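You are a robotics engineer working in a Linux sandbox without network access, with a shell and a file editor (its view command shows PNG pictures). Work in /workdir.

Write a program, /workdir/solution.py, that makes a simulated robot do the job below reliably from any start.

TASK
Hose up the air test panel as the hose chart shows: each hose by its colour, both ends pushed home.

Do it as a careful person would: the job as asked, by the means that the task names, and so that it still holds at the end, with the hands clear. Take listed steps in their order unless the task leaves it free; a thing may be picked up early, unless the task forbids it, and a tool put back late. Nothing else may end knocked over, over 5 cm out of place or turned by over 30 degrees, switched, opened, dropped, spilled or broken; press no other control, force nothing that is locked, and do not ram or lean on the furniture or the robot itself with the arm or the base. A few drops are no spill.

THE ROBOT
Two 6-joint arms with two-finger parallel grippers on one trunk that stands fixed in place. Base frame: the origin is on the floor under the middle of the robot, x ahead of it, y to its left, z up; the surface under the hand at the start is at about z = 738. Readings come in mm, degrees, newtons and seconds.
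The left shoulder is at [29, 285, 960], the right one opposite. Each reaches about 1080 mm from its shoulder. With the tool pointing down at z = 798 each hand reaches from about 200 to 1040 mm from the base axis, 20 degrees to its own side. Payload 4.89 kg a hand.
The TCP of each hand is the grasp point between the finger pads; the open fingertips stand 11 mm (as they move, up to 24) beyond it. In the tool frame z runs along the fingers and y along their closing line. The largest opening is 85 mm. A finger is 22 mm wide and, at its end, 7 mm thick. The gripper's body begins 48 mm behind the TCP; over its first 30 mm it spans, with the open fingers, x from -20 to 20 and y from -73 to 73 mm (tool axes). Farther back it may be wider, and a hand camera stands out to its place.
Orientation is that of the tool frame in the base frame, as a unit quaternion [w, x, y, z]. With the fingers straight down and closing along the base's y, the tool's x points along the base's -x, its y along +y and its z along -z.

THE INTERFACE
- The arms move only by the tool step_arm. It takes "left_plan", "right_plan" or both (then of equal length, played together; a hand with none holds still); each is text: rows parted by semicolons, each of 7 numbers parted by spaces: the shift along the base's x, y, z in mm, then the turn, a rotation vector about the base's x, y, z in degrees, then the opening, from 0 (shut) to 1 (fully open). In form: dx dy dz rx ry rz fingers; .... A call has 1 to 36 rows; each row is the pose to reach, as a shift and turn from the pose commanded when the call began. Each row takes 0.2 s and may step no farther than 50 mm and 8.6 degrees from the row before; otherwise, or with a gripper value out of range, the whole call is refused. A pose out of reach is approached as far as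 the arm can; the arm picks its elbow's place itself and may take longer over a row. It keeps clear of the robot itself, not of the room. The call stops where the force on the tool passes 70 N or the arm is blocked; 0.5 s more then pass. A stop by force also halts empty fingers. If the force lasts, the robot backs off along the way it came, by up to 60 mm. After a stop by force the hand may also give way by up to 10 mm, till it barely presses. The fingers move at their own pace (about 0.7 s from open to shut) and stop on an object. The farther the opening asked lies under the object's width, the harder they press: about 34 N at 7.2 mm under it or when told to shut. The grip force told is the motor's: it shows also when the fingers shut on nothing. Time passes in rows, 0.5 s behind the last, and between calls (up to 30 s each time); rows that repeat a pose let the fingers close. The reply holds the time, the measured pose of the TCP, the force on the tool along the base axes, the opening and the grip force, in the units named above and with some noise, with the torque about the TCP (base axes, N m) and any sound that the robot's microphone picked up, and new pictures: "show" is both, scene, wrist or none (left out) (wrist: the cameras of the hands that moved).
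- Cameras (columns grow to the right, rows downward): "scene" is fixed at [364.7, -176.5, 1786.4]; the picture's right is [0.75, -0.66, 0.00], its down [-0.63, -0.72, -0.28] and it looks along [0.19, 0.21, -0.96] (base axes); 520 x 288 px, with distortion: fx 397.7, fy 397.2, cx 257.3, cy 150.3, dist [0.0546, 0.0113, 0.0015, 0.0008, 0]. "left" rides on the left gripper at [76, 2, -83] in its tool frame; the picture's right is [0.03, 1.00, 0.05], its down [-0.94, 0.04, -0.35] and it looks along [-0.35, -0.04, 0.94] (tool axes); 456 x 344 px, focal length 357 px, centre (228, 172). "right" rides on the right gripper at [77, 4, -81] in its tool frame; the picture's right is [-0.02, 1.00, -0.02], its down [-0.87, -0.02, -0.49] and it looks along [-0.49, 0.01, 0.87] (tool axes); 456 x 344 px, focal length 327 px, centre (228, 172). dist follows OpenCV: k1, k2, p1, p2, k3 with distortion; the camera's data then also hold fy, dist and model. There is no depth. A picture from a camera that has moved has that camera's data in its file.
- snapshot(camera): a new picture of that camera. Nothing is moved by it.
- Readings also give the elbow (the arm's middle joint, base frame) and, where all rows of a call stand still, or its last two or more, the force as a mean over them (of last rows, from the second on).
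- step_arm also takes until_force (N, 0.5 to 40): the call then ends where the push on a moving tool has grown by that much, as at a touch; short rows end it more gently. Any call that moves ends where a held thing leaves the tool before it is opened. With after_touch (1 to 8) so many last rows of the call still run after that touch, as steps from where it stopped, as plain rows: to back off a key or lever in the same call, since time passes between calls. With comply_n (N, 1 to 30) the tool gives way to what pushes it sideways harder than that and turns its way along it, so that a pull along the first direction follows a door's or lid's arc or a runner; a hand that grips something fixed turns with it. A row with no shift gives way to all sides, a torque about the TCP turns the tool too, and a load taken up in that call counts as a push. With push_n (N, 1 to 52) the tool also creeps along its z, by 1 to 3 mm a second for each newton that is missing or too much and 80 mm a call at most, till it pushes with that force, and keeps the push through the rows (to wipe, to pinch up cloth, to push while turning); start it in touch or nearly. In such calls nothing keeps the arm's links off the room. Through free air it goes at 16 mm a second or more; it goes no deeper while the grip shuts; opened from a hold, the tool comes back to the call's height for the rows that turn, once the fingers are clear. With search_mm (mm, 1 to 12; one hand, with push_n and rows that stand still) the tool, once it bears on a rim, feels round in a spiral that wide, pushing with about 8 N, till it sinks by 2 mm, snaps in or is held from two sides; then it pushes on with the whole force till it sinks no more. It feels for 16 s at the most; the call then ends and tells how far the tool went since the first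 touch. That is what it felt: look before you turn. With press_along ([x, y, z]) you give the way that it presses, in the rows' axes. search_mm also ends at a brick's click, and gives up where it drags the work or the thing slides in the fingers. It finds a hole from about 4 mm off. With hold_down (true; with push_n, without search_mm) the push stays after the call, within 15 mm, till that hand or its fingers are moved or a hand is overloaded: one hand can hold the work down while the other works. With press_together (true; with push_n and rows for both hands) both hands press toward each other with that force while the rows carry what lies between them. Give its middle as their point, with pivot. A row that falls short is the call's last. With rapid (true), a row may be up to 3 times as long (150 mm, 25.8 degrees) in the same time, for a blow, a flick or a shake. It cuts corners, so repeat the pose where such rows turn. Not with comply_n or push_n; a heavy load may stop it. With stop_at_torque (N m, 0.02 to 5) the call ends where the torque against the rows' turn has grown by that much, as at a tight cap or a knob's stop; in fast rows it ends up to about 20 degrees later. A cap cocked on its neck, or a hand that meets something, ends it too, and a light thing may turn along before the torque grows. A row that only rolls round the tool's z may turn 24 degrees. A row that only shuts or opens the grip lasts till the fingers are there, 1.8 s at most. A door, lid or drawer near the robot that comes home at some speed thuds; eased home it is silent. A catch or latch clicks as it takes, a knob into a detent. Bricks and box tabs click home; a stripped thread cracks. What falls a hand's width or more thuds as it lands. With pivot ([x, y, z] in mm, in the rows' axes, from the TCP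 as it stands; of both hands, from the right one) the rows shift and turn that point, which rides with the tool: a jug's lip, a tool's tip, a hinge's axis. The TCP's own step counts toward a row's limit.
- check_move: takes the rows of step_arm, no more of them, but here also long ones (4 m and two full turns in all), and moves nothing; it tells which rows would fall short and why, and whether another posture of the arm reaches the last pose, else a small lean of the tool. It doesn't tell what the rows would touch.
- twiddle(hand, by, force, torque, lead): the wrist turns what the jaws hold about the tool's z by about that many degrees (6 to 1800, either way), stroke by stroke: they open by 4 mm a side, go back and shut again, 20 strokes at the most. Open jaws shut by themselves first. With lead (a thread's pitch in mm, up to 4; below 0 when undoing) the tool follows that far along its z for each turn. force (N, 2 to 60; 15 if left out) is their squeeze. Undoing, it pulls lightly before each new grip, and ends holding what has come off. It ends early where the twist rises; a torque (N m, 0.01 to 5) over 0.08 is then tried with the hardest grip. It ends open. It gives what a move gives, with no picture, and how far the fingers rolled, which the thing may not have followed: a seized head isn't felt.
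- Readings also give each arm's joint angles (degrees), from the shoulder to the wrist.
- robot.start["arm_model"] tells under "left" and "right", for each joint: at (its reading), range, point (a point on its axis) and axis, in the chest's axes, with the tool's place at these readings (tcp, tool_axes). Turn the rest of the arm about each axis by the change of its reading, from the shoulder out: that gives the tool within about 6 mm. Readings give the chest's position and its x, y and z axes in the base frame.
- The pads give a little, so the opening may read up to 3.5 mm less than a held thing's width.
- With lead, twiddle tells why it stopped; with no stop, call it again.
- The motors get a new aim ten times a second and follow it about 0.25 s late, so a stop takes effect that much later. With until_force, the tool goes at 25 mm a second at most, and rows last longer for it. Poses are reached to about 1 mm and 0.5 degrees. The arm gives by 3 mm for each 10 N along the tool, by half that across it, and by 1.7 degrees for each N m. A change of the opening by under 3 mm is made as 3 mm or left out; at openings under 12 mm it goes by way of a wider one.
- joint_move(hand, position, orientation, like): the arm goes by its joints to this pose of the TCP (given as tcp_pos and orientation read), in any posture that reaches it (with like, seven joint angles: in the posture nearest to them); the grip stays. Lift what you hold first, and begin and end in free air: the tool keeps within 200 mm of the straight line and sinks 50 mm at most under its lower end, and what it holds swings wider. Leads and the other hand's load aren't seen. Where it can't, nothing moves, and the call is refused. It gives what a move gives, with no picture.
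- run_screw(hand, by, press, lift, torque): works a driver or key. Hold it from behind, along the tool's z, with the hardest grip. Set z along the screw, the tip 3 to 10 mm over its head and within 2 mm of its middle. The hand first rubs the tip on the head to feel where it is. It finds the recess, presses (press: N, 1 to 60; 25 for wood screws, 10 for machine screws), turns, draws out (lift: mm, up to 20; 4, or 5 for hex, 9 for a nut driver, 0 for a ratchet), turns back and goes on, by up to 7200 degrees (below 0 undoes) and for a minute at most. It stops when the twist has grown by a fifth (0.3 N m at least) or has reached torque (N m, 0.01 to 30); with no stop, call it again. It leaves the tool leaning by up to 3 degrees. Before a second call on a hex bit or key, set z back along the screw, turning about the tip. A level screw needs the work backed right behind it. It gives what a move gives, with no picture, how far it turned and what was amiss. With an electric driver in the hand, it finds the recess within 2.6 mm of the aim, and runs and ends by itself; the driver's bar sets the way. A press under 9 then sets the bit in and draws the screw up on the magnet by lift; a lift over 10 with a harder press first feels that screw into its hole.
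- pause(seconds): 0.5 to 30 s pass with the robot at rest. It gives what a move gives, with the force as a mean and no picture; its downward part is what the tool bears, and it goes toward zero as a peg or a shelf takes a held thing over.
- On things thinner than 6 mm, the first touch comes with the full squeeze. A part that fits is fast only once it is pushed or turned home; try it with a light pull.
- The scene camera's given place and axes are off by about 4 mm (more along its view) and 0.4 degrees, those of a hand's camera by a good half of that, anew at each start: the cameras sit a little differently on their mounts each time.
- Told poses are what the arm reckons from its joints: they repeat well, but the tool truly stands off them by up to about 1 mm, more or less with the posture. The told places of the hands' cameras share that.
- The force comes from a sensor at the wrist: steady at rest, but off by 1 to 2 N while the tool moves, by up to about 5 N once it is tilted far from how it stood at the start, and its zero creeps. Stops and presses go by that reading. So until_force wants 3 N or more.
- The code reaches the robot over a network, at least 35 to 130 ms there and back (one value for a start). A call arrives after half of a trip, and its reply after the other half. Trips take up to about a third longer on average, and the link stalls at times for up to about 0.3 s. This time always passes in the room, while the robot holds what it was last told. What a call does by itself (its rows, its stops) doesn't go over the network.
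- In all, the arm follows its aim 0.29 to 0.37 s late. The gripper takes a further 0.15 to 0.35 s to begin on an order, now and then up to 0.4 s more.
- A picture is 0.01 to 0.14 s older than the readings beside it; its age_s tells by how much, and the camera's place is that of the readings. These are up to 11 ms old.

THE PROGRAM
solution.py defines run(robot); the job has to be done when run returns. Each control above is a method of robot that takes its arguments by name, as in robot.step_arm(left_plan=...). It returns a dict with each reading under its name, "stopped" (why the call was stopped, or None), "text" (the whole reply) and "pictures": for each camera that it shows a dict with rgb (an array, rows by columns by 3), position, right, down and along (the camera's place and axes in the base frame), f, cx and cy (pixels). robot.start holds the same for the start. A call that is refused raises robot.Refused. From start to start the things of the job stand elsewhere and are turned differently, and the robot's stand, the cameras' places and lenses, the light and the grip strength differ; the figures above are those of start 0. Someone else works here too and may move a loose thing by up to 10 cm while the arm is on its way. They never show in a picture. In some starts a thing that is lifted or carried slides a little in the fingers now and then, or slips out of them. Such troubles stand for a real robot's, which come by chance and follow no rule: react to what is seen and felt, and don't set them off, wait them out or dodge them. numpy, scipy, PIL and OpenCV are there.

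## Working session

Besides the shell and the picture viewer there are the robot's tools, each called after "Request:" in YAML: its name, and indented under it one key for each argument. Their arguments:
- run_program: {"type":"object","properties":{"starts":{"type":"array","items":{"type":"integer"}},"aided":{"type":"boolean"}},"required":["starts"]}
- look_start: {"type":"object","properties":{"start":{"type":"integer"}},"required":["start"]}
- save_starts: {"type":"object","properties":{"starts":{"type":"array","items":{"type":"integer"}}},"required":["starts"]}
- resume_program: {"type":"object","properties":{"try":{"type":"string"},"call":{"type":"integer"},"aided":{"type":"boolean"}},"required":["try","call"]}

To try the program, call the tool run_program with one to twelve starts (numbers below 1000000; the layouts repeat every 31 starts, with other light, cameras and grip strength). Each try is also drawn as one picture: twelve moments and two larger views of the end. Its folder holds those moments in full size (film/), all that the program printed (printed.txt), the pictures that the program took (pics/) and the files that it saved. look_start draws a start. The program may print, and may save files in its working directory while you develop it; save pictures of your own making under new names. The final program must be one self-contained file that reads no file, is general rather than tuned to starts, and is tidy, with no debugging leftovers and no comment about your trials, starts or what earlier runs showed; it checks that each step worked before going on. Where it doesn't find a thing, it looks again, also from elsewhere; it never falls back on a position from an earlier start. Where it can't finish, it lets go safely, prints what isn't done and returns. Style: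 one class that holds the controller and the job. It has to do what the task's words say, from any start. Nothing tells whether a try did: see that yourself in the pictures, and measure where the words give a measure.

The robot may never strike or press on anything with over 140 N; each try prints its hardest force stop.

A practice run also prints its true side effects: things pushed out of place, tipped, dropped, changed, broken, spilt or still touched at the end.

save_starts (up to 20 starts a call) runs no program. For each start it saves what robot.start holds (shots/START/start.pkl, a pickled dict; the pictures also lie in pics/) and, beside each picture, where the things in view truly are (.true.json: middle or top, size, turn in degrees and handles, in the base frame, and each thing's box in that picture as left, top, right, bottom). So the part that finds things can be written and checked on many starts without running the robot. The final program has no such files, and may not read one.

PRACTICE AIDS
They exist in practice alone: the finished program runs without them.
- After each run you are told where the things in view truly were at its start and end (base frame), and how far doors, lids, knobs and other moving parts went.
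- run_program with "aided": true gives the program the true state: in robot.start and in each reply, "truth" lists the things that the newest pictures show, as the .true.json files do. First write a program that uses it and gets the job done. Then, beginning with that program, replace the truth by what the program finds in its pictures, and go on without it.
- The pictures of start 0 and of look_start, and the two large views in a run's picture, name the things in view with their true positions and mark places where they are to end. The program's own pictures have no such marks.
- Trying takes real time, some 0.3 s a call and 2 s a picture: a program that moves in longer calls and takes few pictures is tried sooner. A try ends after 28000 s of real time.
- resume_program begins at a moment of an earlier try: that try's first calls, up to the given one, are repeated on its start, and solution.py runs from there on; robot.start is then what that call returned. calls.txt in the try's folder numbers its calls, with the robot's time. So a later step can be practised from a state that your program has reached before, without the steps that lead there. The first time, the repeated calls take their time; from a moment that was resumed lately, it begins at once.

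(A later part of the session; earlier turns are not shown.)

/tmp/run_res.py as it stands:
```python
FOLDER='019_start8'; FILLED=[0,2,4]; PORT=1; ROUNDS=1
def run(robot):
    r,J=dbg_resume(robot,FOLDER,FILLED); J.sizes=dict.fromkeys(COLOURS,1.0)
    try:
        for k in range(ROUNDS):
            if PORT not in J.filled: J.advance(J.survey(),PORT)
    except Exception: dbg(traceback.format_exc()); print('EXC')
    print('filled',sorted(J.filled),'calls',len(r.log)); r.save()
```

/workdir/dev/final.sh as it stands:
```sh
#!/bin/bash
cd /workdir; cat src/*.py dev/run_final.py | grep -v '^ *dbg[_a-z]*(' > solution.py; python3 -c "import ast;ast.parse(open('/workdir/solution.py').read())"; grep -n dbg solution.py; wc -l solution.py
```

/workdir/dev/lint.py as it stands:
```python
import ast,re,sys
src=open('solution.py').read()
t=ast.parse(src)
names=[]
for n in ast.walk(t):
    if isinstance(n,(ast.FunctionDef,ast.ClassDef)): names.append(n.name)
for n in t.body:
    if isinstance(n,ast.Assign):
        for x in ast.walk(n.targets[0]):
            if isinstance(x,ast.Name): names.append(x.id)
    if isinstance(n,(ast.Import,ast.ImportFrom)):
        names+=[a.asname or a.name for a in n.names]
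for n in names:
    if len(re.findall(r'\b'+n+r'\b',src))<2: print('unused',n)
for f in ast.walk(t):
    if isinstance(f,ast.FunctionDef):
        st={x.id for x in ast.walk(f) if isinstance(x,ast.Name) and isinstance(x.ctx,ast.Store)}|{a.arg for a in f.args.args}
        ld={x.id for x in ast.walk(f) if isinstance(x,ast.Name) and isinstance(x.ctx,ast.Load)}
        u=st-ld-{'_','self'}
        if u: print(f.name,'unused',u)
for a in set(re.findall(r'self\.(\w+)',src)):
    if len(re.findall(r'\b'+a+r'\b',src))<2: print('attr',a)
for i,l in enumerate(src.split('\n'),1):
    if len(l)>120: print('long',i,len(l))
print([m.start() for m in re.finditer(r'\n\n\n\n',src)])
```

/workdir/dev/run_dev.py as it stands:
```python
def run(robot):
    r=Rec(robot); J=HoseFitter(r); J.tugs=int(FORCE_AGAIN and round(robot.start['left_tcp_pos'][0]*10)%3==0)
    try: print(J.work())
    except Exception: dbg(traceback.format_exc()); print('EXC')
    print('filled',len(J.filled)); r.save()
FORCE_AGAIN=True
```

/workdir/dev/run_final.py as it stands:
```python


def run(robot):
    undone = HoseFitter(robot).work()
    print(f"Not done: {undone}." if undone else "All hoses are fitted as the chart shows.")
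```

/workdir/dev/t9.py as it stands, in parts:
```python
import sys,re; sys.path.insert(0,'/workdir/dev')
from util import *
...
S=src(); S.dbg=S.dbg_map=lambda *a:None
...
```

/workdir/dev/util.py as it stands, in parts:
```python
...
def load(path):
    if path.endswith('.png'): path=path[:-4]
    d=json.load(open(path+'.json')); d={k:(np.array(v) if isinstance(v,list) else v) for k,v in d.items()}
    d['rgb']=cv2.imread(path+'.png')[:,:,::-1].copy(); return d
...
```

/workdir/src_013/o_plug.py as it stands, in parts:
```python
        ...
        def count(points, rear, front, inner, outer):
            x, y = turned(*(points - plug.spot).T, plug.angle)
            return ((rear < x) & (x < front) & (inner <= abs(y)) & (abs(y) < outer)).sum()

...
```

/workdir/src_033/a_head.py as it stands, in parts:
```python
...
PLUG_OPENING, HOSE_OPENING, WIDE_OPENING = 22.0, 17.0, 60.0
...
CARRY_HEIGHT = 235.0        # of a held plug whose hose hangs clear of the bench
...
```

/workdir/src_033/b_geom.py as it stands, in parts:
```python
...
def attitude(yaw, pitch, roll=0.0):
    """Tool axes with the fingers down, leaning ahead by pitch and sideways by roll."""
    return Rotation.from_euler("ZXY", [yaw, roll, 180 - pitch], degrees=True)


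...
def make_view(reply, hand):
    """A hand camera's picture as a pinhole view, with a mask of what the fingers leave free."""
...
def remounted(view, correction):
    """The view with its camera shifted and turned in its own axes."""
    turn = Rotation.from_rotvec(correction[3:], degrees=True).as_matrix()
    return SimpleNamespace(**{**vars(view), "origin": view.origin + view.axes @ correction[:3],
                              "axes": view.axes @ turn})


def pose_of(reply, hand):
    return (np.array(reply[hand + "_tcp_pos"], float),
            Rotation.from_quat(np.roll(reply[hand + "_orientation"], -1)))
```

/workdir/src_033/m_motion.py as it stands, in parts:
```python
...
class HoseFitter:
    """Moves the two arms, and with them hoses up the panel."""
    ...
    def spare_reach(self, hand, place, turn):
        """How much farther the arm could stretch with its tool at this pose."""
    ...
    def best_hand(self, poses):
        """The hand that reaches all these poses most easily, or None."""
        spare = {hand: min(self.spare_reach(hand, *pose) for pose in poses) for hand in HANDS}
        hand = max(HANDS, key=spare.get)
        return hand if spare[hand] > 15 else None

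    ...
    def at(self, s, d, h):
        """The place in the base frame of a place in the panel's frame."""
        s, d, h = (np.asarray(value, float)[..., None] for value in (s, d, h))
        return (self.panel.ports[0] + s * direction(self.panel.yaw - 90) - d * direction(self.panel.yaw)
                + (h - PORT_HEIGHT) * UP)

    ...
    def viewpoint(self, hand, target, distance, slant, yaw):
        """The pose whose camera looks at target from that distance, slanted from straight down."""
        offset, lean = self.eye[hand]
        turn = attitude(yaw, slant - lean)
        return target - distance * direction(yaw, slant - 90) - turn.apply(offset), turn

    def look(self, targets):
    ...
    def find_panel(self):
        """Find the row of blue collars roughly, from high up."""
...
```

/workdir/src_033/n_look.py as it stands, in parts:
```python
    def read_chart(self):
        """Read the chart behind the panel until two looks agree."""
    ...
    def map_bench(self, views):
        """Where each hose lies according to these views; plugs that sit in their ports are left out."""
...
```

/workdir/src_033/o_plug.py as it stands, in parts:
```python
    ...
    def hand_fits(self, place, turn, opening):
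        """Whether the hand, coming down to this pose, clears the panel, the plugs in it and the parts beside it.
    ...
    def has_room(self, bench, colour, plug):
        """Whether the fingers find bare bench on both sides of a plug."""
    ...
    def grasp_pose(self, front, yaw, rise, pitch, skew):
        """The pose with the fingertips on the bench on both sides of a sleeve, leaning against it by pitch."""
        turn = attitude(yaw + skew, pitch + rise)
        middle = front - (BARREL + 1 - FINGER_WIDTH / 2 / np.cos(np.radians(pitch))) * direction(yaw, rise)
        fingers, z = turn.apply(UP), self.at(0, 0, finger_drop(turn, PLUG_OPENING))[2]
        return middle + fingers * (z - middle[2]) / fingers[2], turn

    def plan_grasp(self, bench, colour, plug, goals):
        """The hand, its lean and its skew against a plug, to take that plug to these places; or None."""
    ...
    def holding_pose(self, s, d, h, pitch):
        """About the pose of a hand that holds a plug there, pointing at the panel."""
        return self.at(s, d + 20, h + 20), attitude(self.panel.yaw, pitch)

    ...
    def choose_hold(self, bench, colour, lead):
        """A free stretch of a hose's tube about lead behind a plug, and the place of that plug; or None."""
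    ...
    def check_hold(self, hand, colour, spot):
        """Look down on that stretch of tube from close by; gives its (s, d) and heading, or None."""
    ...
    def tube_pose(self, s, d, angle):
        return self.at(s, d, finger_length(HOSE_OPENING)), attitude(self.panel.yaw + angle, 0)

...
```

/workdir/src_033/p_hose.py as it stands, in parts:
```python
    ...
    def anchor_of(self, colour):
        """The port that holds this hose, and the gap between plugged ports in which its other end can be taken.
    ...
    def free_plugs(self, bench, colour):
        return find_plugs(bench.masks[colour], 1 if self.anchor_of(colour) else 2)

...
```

```bash
cd /workdir && cat dev/util.py | head -60; cat dev/hooks.py; cat dev/run_res.py
```

```text
import json,cv2,numpy as np,pickle
def load(path):
    if path.endswith('.png'): path=path[:-4]
    d=json.load(open(path+'.json')); d={k:(np.array(v) if isinstance(v,list) else v) for k,v in d.items()}
    d['rgb']=cv2.imread(path+'.png')[:,:,::-1].copy(); return d
def ray(c,u,v):
    d=c['right']*(u-c['cx'])/c['f']+c['down']*(v-c['cy'])/c['f']+c['along']; return d/np.linalg.norm(d)
def tri(obs):
    A=np.zeros((3,3));b=np.zeros(3)
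    for c,u,v in obs:
        d=ray(c,u,v);M=np.eye(3)-np.outer(d,d);A+=M;b+=M@c['position']
    p=np.linalg.solve(A,b)
    return p,[round(float(np.linalg.norm(np.cross(p-c['position'],ray(c,u,v)))),2) for c,u,v in obs]
def onz(c,u,v,z):
    d=ray(c,u,v);return c['position']+d*(z-c['position'][2])/d[2]
def loadlog(run):
    L=pickle.load(open(f'/workdir/runs/{run}/log.pkl','rb'))
    for o in L:
        for p in o['pictures'].values():
            if p['rgb'].ndim<3: p['rgb']=cv2.imdecode(p['rgb'],1)
    return L
def src():
    import glob,types
    m=types.ModuleType('S'); code=''.join(open(f).read() for f in sorted(glob.glob('/workdir/src/*.py')))
    open('/tmp/_src.py','w').write(code); exec(compile(code,'/tmp/_src.py','exec'),m.__dict__); return m
np.set_printoptions(precision=2,suppress=True,linewidth=200)


# ------------------------------------------------------------------ DEV HOOKS
import pickle, time as _time, traceback
np.set_printoptions(precision=2, suppress=True, linewidth=200)
_LOGF = []
def dbg(*a):
    if not _LOGF: _LOGF.append(open('dbg.txt', 'w'))
    print(*a, file=_LOGF[0], flush=True)
class Rec:
    def __init__(s, r): s.r = r; s.start = r.start; s.Refused = r.Refused; s.log = [r.start]
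    def __getattr__(s, n):
        def f(**k):
            o = getattr(s.r, n)(**k); o = dict(o); o['call'] = (n, k); s.log.append(o); return o
        return f
    def save(s):
        out = []
        for o in s.log:
            o = dict(o); o['pictures'] = {c: {**p, 'rgb': cv2.imencode('.png', p['rgb'])[1]} for c, p in o.get('pictures', {}).items()}; out.append(o)
        pickle.dump(out, open('log.pkl', 'wb'))
_N = [0]
def dbg_map(M, seen, ms):
    COL={'red':(0,0,255),'yellow':(0,255,255),'green':(0,200,0),'blue':(255,0,0),'black':(0,0,0)}
    a=M.clip(0,255)[:,:,::-1].astype('u1'); o=(a*0.3+150).astype('u1'); o[~seen]=(255,200,255)
    for c,m in ms.items(): o[m]=COL[c]
    cv2.imwrite('map%03d.jpg'%_N[0],np.hstack([a,o])); dbg(' map',_N[0]); _N[0]+=1
def dbg_panel(J):
    P=J.panel; dbg('panel',P.ports[0],round(P.yaw,2),P.offset['left'],round(P.error,2),J.chart); pickle.dump({**vars(P),'chart':J.chart},open('panel.pkl','wb'))
def to_panel(J,p):
    v=np.array(p)-J.panel.ports[0]; return np.array([v@direction(J.panel.yaw-90),-v@direction(J.panel.yaw),v[2]+45])
def dbg_truth(J, hand, colour, snap=True):
    if 'truth' not in J.robot.start: return
    o = J.robot.snapshot(camera=hand) if snap else J.reply
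    dbg('   truth', [(to_panel(J,t['centre']).round().astype(int).tolist(), round((t['yaw']+90-J.panel.yaw+180)%360-180), t['tilt']-90) for t in o.get('truth',[]) if t['name']==colour+' hose plug'], 'tcp', to_panel(J,J.aim[hand][0]).round())
def dbg_hand(J, g):
    if 'truth' not in J.robot.start: return True
    o = J.robot.snapshot(camera=g.hand); p, R = pose_of(J.reply, g.hand); o['grip'] = dict(g._asdict()); o['reply'] = {k: v for k, v in J.reply.items() if k not in ('pictures', 'truth')}
    ts = [t for t in o.get('truth', []) if t['name'] == g.colour + ' hose plug']
    if ts:
        t = min(ts, key=lambda t: np.linalg.norm(p - t['centre'])); fr = np.array(t['centre']) + 0.2 * t['size'][2] * direction(t['yaw'] + 90, t['tilt'] - 90)
        ax = R.apply(attitude(0, g.pitch).inv().apply([1, 0, 0]))
        dbg('   inhand err', R.inv().apply(fr - p) - g.front, 'tilt', round(t['tilt'] - 90 - np.degrees(np.arcsin(ax[2])), 1), 'front', g.front)
    return True
_R = Counter()
def dbg_limit(J):
    _R[len(J.filled)] += 1
    if 'truth' in J.robot.start and (J.reply['clock'] > LIMIT or _R[len(J.filled)] > 11): raise RuntimeError('limit')
LIMIT = 1700
def dbg_resume(robot, folder, filled=(), opening={}):
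    r=Rec(robot); P=pickle.load(open(f'/workdir/runs/{folder}/panel.pkl','rb')); L=pickle.load(open(f'/workdir/runs/{folder}/log.pkl','rb'))[0]
    for p in L['pictures'].values(): p['rgb']=cv2.imdecode(p['rgb'],1)
    r.start=L; J=HoseFitter(r); J.reply=robot.start; J.aim={h: pose_of(robot.start,h) for h in HANDS}
    J.chart=P.pop('chart'); J.panel=SimpleNamespace(**P); J.mount=J.panel.mount; J.filled={k: Grip('left' if k<5 else 'right',J.chart[k],14.6,None,1 if k==J.chart.index(J.chart[k]) else -1,20) for k in filled}; J.opening.update(opening)
    return r,J
def dbg_lost(J, g):
    if J.reply["stopped"] or not J.holds_on(g): dbg('  LOST', J.width(g.hand), 'force' if 'force' in str(J.reply['stopped']) else '')
def dbg_mate(J, colour):
    if 'truth' not in J.robot.start or colour not in J.missing(): return
    ts = [t for t in J.robot.snapshot(camera='scene').get('truth', []) if t['name'] == colour + ' hose plug']
    dbg('  mate', *[f"{p[0]:.0f},{p[1]:.0f},{p[2]:.0f},{(t['yaw']-J.panel.yaw+180)%180-90:.0f}" for t in ts for p in [to_panel(J, t['centre']) - [J.anchor_of(colour).s, 0, 0]] if np.hypot(p[0], p[1]) > 20])
def dbg_empty(port, shares):
    if max(shares, default=1) < 0.9: dbg('  EMPTY?', port, shares)
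def run(robot):
    r,J=dbg_resume(robot,FOLDER,FILLED); c=J.chart[PORT]
    try:
        for k in range(ROUNDS):
            if not set(J.ports_of(c))<=set(J.filled): J.advance(J.survey(),c)
    except Exception: dbg(traceback.format_exc()); print('EXC')
    print('filled',sorted(J.filled),'calls',len(r.log)); r.save()
```

```bash
cd /workdir && cat > dev/clean.py <<'E'
# rebuild panel + views from a clean run's pictures (needs shots/START/start.pkl)
import sys,re,glob,os; sys.path.insert(0,'/workdir/dev')
from t9 import *
from scipy.spatial.transform import Rotation as Ro
def cjob(run):
    st=pickle.load(open(f'/workdir/shots/{run.split("start")[1]}/start.pkl','rb')); D=f'/workdir/runs/{run}/'
    rel={}
    for h in S.HANDS:
        v=S.make_view(st,h); p,R=S.pose_of(st,h); rel[h]=(v.axes.T@(p-v.origin),v.axes.T@R.as_matrix())
    N=sorted({int(os.path.basename(f).split('_')[0]) for f in glob.glob(D+'pics/*.png')})[1:]
    J=S.HoseFitter(NS(start=st))
    def V(n,w=85):
        out=[]
        for h in S.HANDS:
            if os.path.exists(D+f'pics/{n:03d}_{h}.png'):
                c=load(D+f'pics/{n:03d}_{h}'); A=np.array([c['right'],c['down'],c['along']]).T
                o={'pictures':{h:c},h+'_tcp_pos':c['position']+A@rel[h][0],h+'_orientation':np.roll(Ro.from_matrix(A@rel[h][1]).as_quat(),1),h+'_gripper_width':w}
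                out.append(S.remounted(S.make_view(o,h),J.mount[h]))
        return out
    if os.path.exists(D+'panel.pkl'):
        P=pickle.load(open(D+'panel.pkl','rb')); J.chart=P.pop('chart'); J.panel=NS(**P); J.mount=J.panel.mount
    else:
        it=iter(N); J.look=lambda t:V(next(it)); J.make_room=lambda h:None; S.dbg_panel=lambda J:None
        assert J.find_panel() and J.read_chart()
        pickle.dump({**vars(J.panel),'chart':J.chart},open(D+'panel.pkl','wb'))
        o=dict(st); o['pictures']={c:{**p,'rgb':cv2.imencode('.png',p['rgb'])[1]} for c,p in o['pictures'].items()}; pickle.dump([o],open(D+'log.pkl','wb'))
    return J,V,N
E
cat > /tmp/a.py <<'E'
import sys; sys.path.insert(0,'/workdir/dev')
from clean import *
J,V,N=cjob('033_start21'); print(J.panel.ports[0],J.panel.yaw,J.panel.error)
for n in (355,359,362,489,492,495,499,658,787):
    J.filled=dict.fromkeys([0,1,2,4,6]); i=N.index(n); b=J.map_bench(sum([V(k) for k in N[i-2:i+1]],[])); col='red'; s=J.panel.spacing[3]; an=J.anchor_of(col)
    goals=[(s,-18,45),(s,30,75)]
    for p in J.free_plugs(b,col):
        print(n,p.spot,p.angle,'gap',an.gap,'room',J.has_room(b,col,p),J.plan_grasp(b,col,p,goals))
        if n==355:
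          for skew in (0,6,12,18,24,-6,-12):
            o=''
            for pitch in (15,20,25,30,35,40,45):
                place,turn=J.grasp_pose(J.at(*p.spot,7.3),J.panel.yaw+p.angle,0,pitch,skew)
                poses=[(place,turn),(place+75*S.UP,turn)]+[J.holding_pose(*g,pitch) for g in goals]
                o+=f" {pitch}:{[int(min(J.spare_reach(h,*q) for q in poses)) for h in S.HANDS]}{'y' if J.hand_fits(place,turn,S.PLUG_OPENING) else 'n'}"
            print('  ',skew,o)
    for lead in (65,72,79):
        ch=J.choose_hold(b,col,lead); print('   hold',ch,ch and [[int(J.spare_reach(h,J.at(*ch[0],z),S.attitude(0,0))) for z in (20,100,235)] for h in S.HANDS])
E
python3 /tmp/a.py
```

```text
[940.65 293.38 776.05] -8.14440246298902 0.3024899492694715
355 [352   7] -54 gap [np.float64(254.6944992778404), np.float64(349.5809187723574)] room False None
   0  15:[38, -41]n 20:[55, -27]n 25:[72, -15]n 30:[87, -4]n 35:[100, 4]n 40:[110, 11]n 45:[117, 16]n
   6  15:[41, -41]n 20:[60, -27]n 25:[78, -15]n 30:[94, -4]n 35:[107, 4]n 40:[117, 11]n 45:[125, 16]n
   12  15:[44, -41]n 20:[64, -27]n 25:[82, -15]n 30:[99, -4]n 35:[112, 4]n 40:[123, 11]n 45:[131, 16]n
   18  15:[46, -41]n 20:[67, -27]n 25:[86, -15]n 30:[103, -4]n 35:[116, 4]n 40:[127, 11]n 45:[135, 16]n
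   24  15:[48, -41]n 20:[68, -27]n 25:[88, -15]n 30:[105, -4]n 35:[119, 4]n 40:[130, 11]n 45:[138, 16]n
   -6  15:[33, -41]n 20:[50, -27]n 25:[65, -15]n 30:[80, -4]n 35:[92, 2]n 40:[101, -1]n 45:[108, -4]n
   -12  15:[28, -41]n 20:[43, -27]n 25:[57, -15]n 30:[70, -8]n 35:[82, -14]n 40:[90, -19]n 45:[97, -25]n
   hold (array([307,  44]), array([352,   7])) [[26, 19, -10], [30, 23, -6]]
   hold (array([307,  44]), array([352,   7])) [[26, 19, -10], [30, 23, -6]]
   hold (array([307,  44]), array([352,   7])) [[26, 19, -10], [30, 23, -6]]
359 [351   6] -48 gap [np.float64(254.6944992778404), np.float64(349.5809187723574)] room False None
   hold (array([303,  52]), array([351,   6])) [[35, 27, -2], [34, 27, -2]]
   hold (array([301,  54]), array([351,   6])) [[37, 30, 0], [35, 27, -2]]
   hold (array([301,  54]), array([351,   6])) [[37, 30, 0], [35, 27, -2]]
362 [351   6] -48 gap [np.float64(254.6944992778404), np.float64(349.5809187723574)] room False None
   hold (array([307,  43]), array([351,   6])) [[25, 18, -11], [29, 22, -7]]
   hold (array([307,  43]), array([351,   6])) [[25, 18, -11], [29, 22, -7]]
   hold (array([296,  58]), array([351,   6])) [[43, 35, 5], [35, 27, -2]]
489 [347   8] -48 gap [np.float64(254.6944992778404), np.float64(349.5809187723574)] room False None
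   hold (array([301,  54]), array([347,   8])) [[37, 30, 0], [35, 27, -2]]
   hold (array([300,  56]), array([347,   8])) [[40, 32, 2], [36, 28, -1]]
   hold (array([339,  90]), array([347,   8])) [[57, 50, 18], [87, 79, 46]]
492 [348   7] -48 gap [np.float64(254.6944992778404), np.float64(349.5809187723574)] room False None
   hold (array([302,  54]), array([348,   7])) [[37, 30, 0], [35, 28, -2]]
   hold (array([301,  55]), array([348,   7])) [[38, 31, 0], [35, 28, -1]]
   hold (array([301,  55]), array([348,   7])) [[38, 31, 0], [35, 28, -1]]
495 [347   7] -48 gap [np.float64(254.6944992778404), np.float64(349.5809187723574)] room True None
   hold (array([302,  54]), array([347,   7])) [[37, 30, 0], [35, 28, -2]]
   hold (array([301,  55]), array([347,   7])) [[38, 31, 0], [35, 28, -1]]
   hold (array([301,  55]), array([347,   7])) [[38, 31, 0], [35, 28, -1]]
499 [348   7] -48 gap [np.float64(254.6944992778404), np.float64(349.5809187723574)] room False None
   hold (array([302,  53]), array([348,   7])) [[36, 29, -1], [34, 27, -2]]
   hold (array([301,  54]), array([348,   7])) [[37, 30, 0], [35, 27, -2]]
   hold (array([339,  90]), array([348,   7])) [[57, 50, 18], [87, 79, 46]]
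658 [349   6] -48 gap [np.float64(254.6944992778404), np.float64(349.5809187723574)] room False None
   hold (array([302,  51]), array([349,   6])) [[34, 27, -2], [33, 25, -4]]
   hold (array([300,  53]), array([349,   6])) [[37, 29, 0], [33, 26, -3]]
   hold (array([300,  53]), array([349,   6])) [[37, 29, 0], [33, 26, -3]]
787 [351   7] -54 gap [np.float64(254.6944992778404), np.float64(349.5809187723574)] room False None
   hold (array([307,  43]), array([351,   7])) [[25, 18, -11], [29, 22, -7]]
   hold (array([307,  43]), array([351,   7])) [[25, 18, -11], [29, 22, -7]]
   hold (array([307,  43]), array([351,   7])) [[25, 18, -11], [29, 22, -7]]
```

```bash
cd /workdir && cat > dev/ed.py <<'E'
import glob
def sub(a,b):
    hits=[f for f in glob.glob('/workdir/src/*.py') if a in open(f).read()]
    assert len(hits)==1,(a,hits)
    s=open(hits[0]).read(); assert s.count(a)==1,a
    open(hits[0],'w').write(s.replace(a,b))
E
sed -n '/def choose_hold/,/def holds_on/p' src/o_plug.py | grep -n "dbg" ; awk '$2>625 && $2<720' runs/033_start21/calls.txt | awk '{printf "%s:%s ",$1,$2}'
```

```text
28:            dbg('  hose not there')
39:        dbg('  tube', colour, choice)
49:        dbg('  held', hand, spot, angle, width)
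51:            dbg('  bad tube', width)
283:625.3 284:630.0 285:631.7 286:633.0 287:634.0 288:635.1 289:636.6 290:638.1 291:639.6 292:641.1 293:642.6 294:644.0 295:645.5 296:647.0 297:648.5 298:650.0 299:651.5 300:653.0 301:654.6 302:656.1 303:657.4 304:659.3 305:661.4 306:667.7 307:670.5 308:672.6 309:674.2 310:677.9 311:679.8 312:681.5 313:685.2 314:687.1 315:688.9 316:692.6 317:694.5 318:696.1 319:700.6 320:702.9 321:707.2 322:709.9 323:711.6 324:713.1 325:714.8 326:716.4 327:717.9 328:719.0 329:719.9 
```

```bash
cd /workdir && cat > /tmp/e.py <<'E'
import sys; sys.path.insert(0,'/workdir/dev')
from ed import sub
sub('''"""A free stretch of a hose's tube about lead behind a plug, and the place of that plug; or None."""''',
    '''"""A hand, a free stretch of tube for it about lead behind a plug, and the place of that plug; or None."""''')
sub('''            if self.hand_fits(*self.tube_pose(s, d, angle), HOSE_OPENING):
                return np.array([s, d]), head
''','''            place, turn = self.tube_pose(s, d, angle)
            hand = self.best_hand([(place, turn), (self.at(s, d, 100 if anchor else CARRY_HEIGHT), turn)])
            if hand and self.hand_fits(place, turn, HOSE_OPENING):
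                return hand, np.array([s, d]), head
''')
sub('''    def check_hold(self, hand, colour, spot):''','''    def check_hold(self, colour, hand, spot):''')
sub('''        seen = self.map_bench(self.look({hand: self.viewpoint(hand, self.at(*spot, 0), 250, 0, self.panel.yaw)}))
''','''        poses = [self.viewpoint(hand, self.at(*spot, 0), 250, slant, self.panel.yaw) for slant in range(0, 25, 4)]
        pose = next((pose for pose in poses if self.spare_reach(hand, *pose) > 15), poses[-1])
        seen = self.map_bench(self.look({hand: pose}))
''')
sub('''        hand = choice and self.best_hand([(self.at(*choice[0], h), attitude(0, 0)) for h in (20, CARRY_HEIGHT)])
''','')
sub('''        hold = hand and self.check_hold(hand, colour, choice[0])
''','''        hold = choice and self.check_hold(colour, *choice[:2])
''')
sub('''        (spot, angle), head = hold, choice[1]
''','''        (hand, _, head), (spot, angle) = choice, hold
''')
E
python3 /tmp/e.py; sed -i 's/J.tugs=int(\(.*\))$/J.tugged=bool(\1)/; s/^FORCE_AGAIN=True/FORCE_AGAIN=False/' dev/run_dev.py; sed -n '/def pick_tube/,/# ----/p' src/o_plug.py; bash dev/res.sh 033_start21 0,1,2,4,6 3 4
```

```text
    def pick_tube(self, bench, colour):
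        """Take hold of a hose by its tube, where its plugs cannot be taken; gives the grip, or None."""
        farther = (7 if self.anchor_of(colour) else 25) * (self.moves[colour] // 2 % 3)
        choice = self.choose_hold(bench, colour, 65 + farther)
        dbg('  tube', colour, choice)
        hold = choice and self.check_hold(colour, *choice[:2])
        if not hold:
            return None
        (hand, _, head), (spot, angle) = choice, hold
        self.opening[hand] = HOSE_OPENING
        if not self.touch_down(hand, *self.tube_pose(*spot, angle)):
            return None
        width = self.set_fingers(hand, 0)
        dbg('  held', hand, spot, angle, width)
        if not 2 < width < 8:
            dbg('  bad tube', width)
            return self.let_go(hand)
        forward = (head - spot) @ heading(angle) > 0
        body_left = turned(*(spots(bench.masks[colour]).mean(axis=0) - spot), angle)[1] > 0
        return Grip(hand, colour, width, (finger_length(width) - SLEEVE_RADIUS) * UP, -1 if body_left == forward else 1,
                    yaw=0 if forward else np.copysign(180, angle), lead=min(np.linalg.norm(head - spot), 130))

    # ------------------------------------------------------------------------ carrying
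```

Request:
resume_program:
  try: "033_start21"
  call: 306
  aided: true

```text
start 21: the program ran to its end; ended at 779 s after 50 calls; force stops 0; side effects: none; picture: runs/035_start21/film.png
truly, at the start (base frame, mm): green air hose middle [774.0, 321.0, 736.0]; green hose plug middle [855.0, 267.0, 739.0], turned -140.0 degrees; green hose plug middle [827.0, 240.0, 739.0], turned -129.0 degrees; blue air hose middle [780.0, 130.0, 736.0]; blue hose plug middle [879.0, 140.0, 739.0], turned -101.0 degrees; blue hose plug middle [868.0, 82.0, 739.0], turned -101.0 degrees; black air hose middle [761.0, -14.0, 736.0]; black hose plug middle [866.0, 16.0, 739.0], turned -91.0 degrees; black hose plug middle [837.0, -93.0, 739.0], turned -118.0 degrees; yellow air hose middle [729.0, -212.0, 739.0]; yellow hose plug middle [757.0, -108.0, 740.0], turned -40.0 degrees; yellow hose plug middle [832.0, -180.0, 739.0], turned -46.0 degrees; red air hose middle [657.0, -210.0, 736.0]; red hose plug middle [760.0, -212.0, 740.0], turned -122.0 degrees; red hose plug middle [726.0, -277.0, 739.0], turned -93.0 degrees; red adjusting cap middle [587.0, -469.0, 743.0], turned -152.0 degrees
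truly, at the end (base frame, mm): green air hose middle [499.0, -64.0, 736.0]; green hose plug middle [591.0, -13.0, 739.0], turned -79.0 degrees; green hose plug middle [597.0, -106.0, 739.0], turned -96.0 degrees; blue air hose middle [831.0, 249.0, 767.0]; blue hose plug middle [914.0, 176.0, 777.0], turned -99.0 degrees; black air hose middle [522.0, 99.0, 736.0]; black hose plug middle [629.0, 111.0, 739.0], turned -100.0 degrees; black hose plug middle [593.0, 20.0, 739.0], turned -120.0 degrees; yellow air hose middle [826.0, 164.0, 769.0]; yellow hose plug middle [897.0, 58.0, 777.0], turned -100.0 degrees; red air hose middle [809.0, 40.0, 773.0]; red hose plug middle [907.0, 121.0, 777.0], turned -98.0 degrees; red hose plug middle [880.0, -66.0, 777.0], turned -99.0 degrees; hose chart middle [1083.0, -36.0, 868.0], turned -100.0 degrees; red adjusting cap middle [587.0, -469.0, 743.0], turned -152.0 degrees; thrust bearing middle [627.0, -540.0, 736.0], turned -80.0 degrees
filled [0, 1, 2, 3, 4, 6] calls 51
```

```bash
cd /workdir && bash dev/final.sh && python3 dev/lint.py; md5sum solution.py; diff solution_033.py solution.py; ls runs | tail -4; grep -v '^     ' runs/035_start21/dbg.txt | cut -c1-200
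```

```text
1192 solution.py
unused __init__
[]
d82e264f81768289533929821dca0e90  solution.py
813c813
<         """A free stretch of a hose's tube about lead behind a plug, and the place of that plug; or None."""
---
>         """A hand, a free stretch of tube for it about lead behind a plug, and the place of that plug; or None."""
828,829c828,831
<             if self.hand_fits(*self.tube_pose(s, d, angle), HOSE_OPENING):
<                 return np.array([s, d]), head
---
>             place, turn = self.tube_pose(s, d, angle)
>             hand = self.best_hand([(place, turn), (self.at(s, d, 100 if anchor else CARRY_HEIGHT), turn)])
>             if hand and self.hand_fits(place, turn, HOSE_OPENING):
>                 return hand, np.array([s, d]), head
832c834
<     def check_hold(self, hand, colour, spot):
---
>     def check_hold(self, colour, hand, spot):
835c837,839
<         seen = self.map_bench(self.look({hand: self.viewpoint(hand, self.at(*spot, 0), 250, 0, self.panel.yaw)}))
---
>         poses = [self.viewpoint(hand, self.at(*spot, 0), 250, slant, self.panel.yaw) for slant in range(0, 25, 4)]
>         pose = next((pose for pose in poses if self.spare_reach(hand, *pose) > 15), poses[-1])
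>         seen = self.map_bench(self.look({hand: pose}))
849,850c853
<         hand = choice and self.best_hand([(self.at(*choice[0], h), attitude(0, 0)) for h in (20, CARRY_HEIGHT)])
<         hold = hand and self.check_hold(hand, colour, choice[0])
---
>         hold = choice and self.check_hold(colour, *choice[:2])
853c856
<         (spot, angle), head = hold, choice[1]
---
>         (hand, _, head), (spot, angle) = choice, hold
033_start26
033_start27
033_start28
035_start21
 map 0
round red 3 call 3 t 674.2
 park ['red'] ['red'] red
  tube red ('right', array([308,  43]), array([352,   7]))
 map 1
  touch right 0.7 [-1.  -0.1  0.5] True
  held right [308  43] -50 4.4
 map 2
round red 3 call 19 t 717.8
  plug red left 15 [305   9] -18 1 [ -2.11   1.3   -1.31 -19.55  -2.03   0.94]
  touch left 0.3 [0.3 0.9 0.9] True
  width 14.1 z vision-rest -1.4 74.6
    rock [0.09 0.05 0.02]
    rock [ 0.03  0.28 -0.08]
    rock [ 0.27  0.12 -0.09]
  pressed 0 0 home 0.10659881806603923
  plugged 3 True [ 0.3  0.4 -0.6]
```

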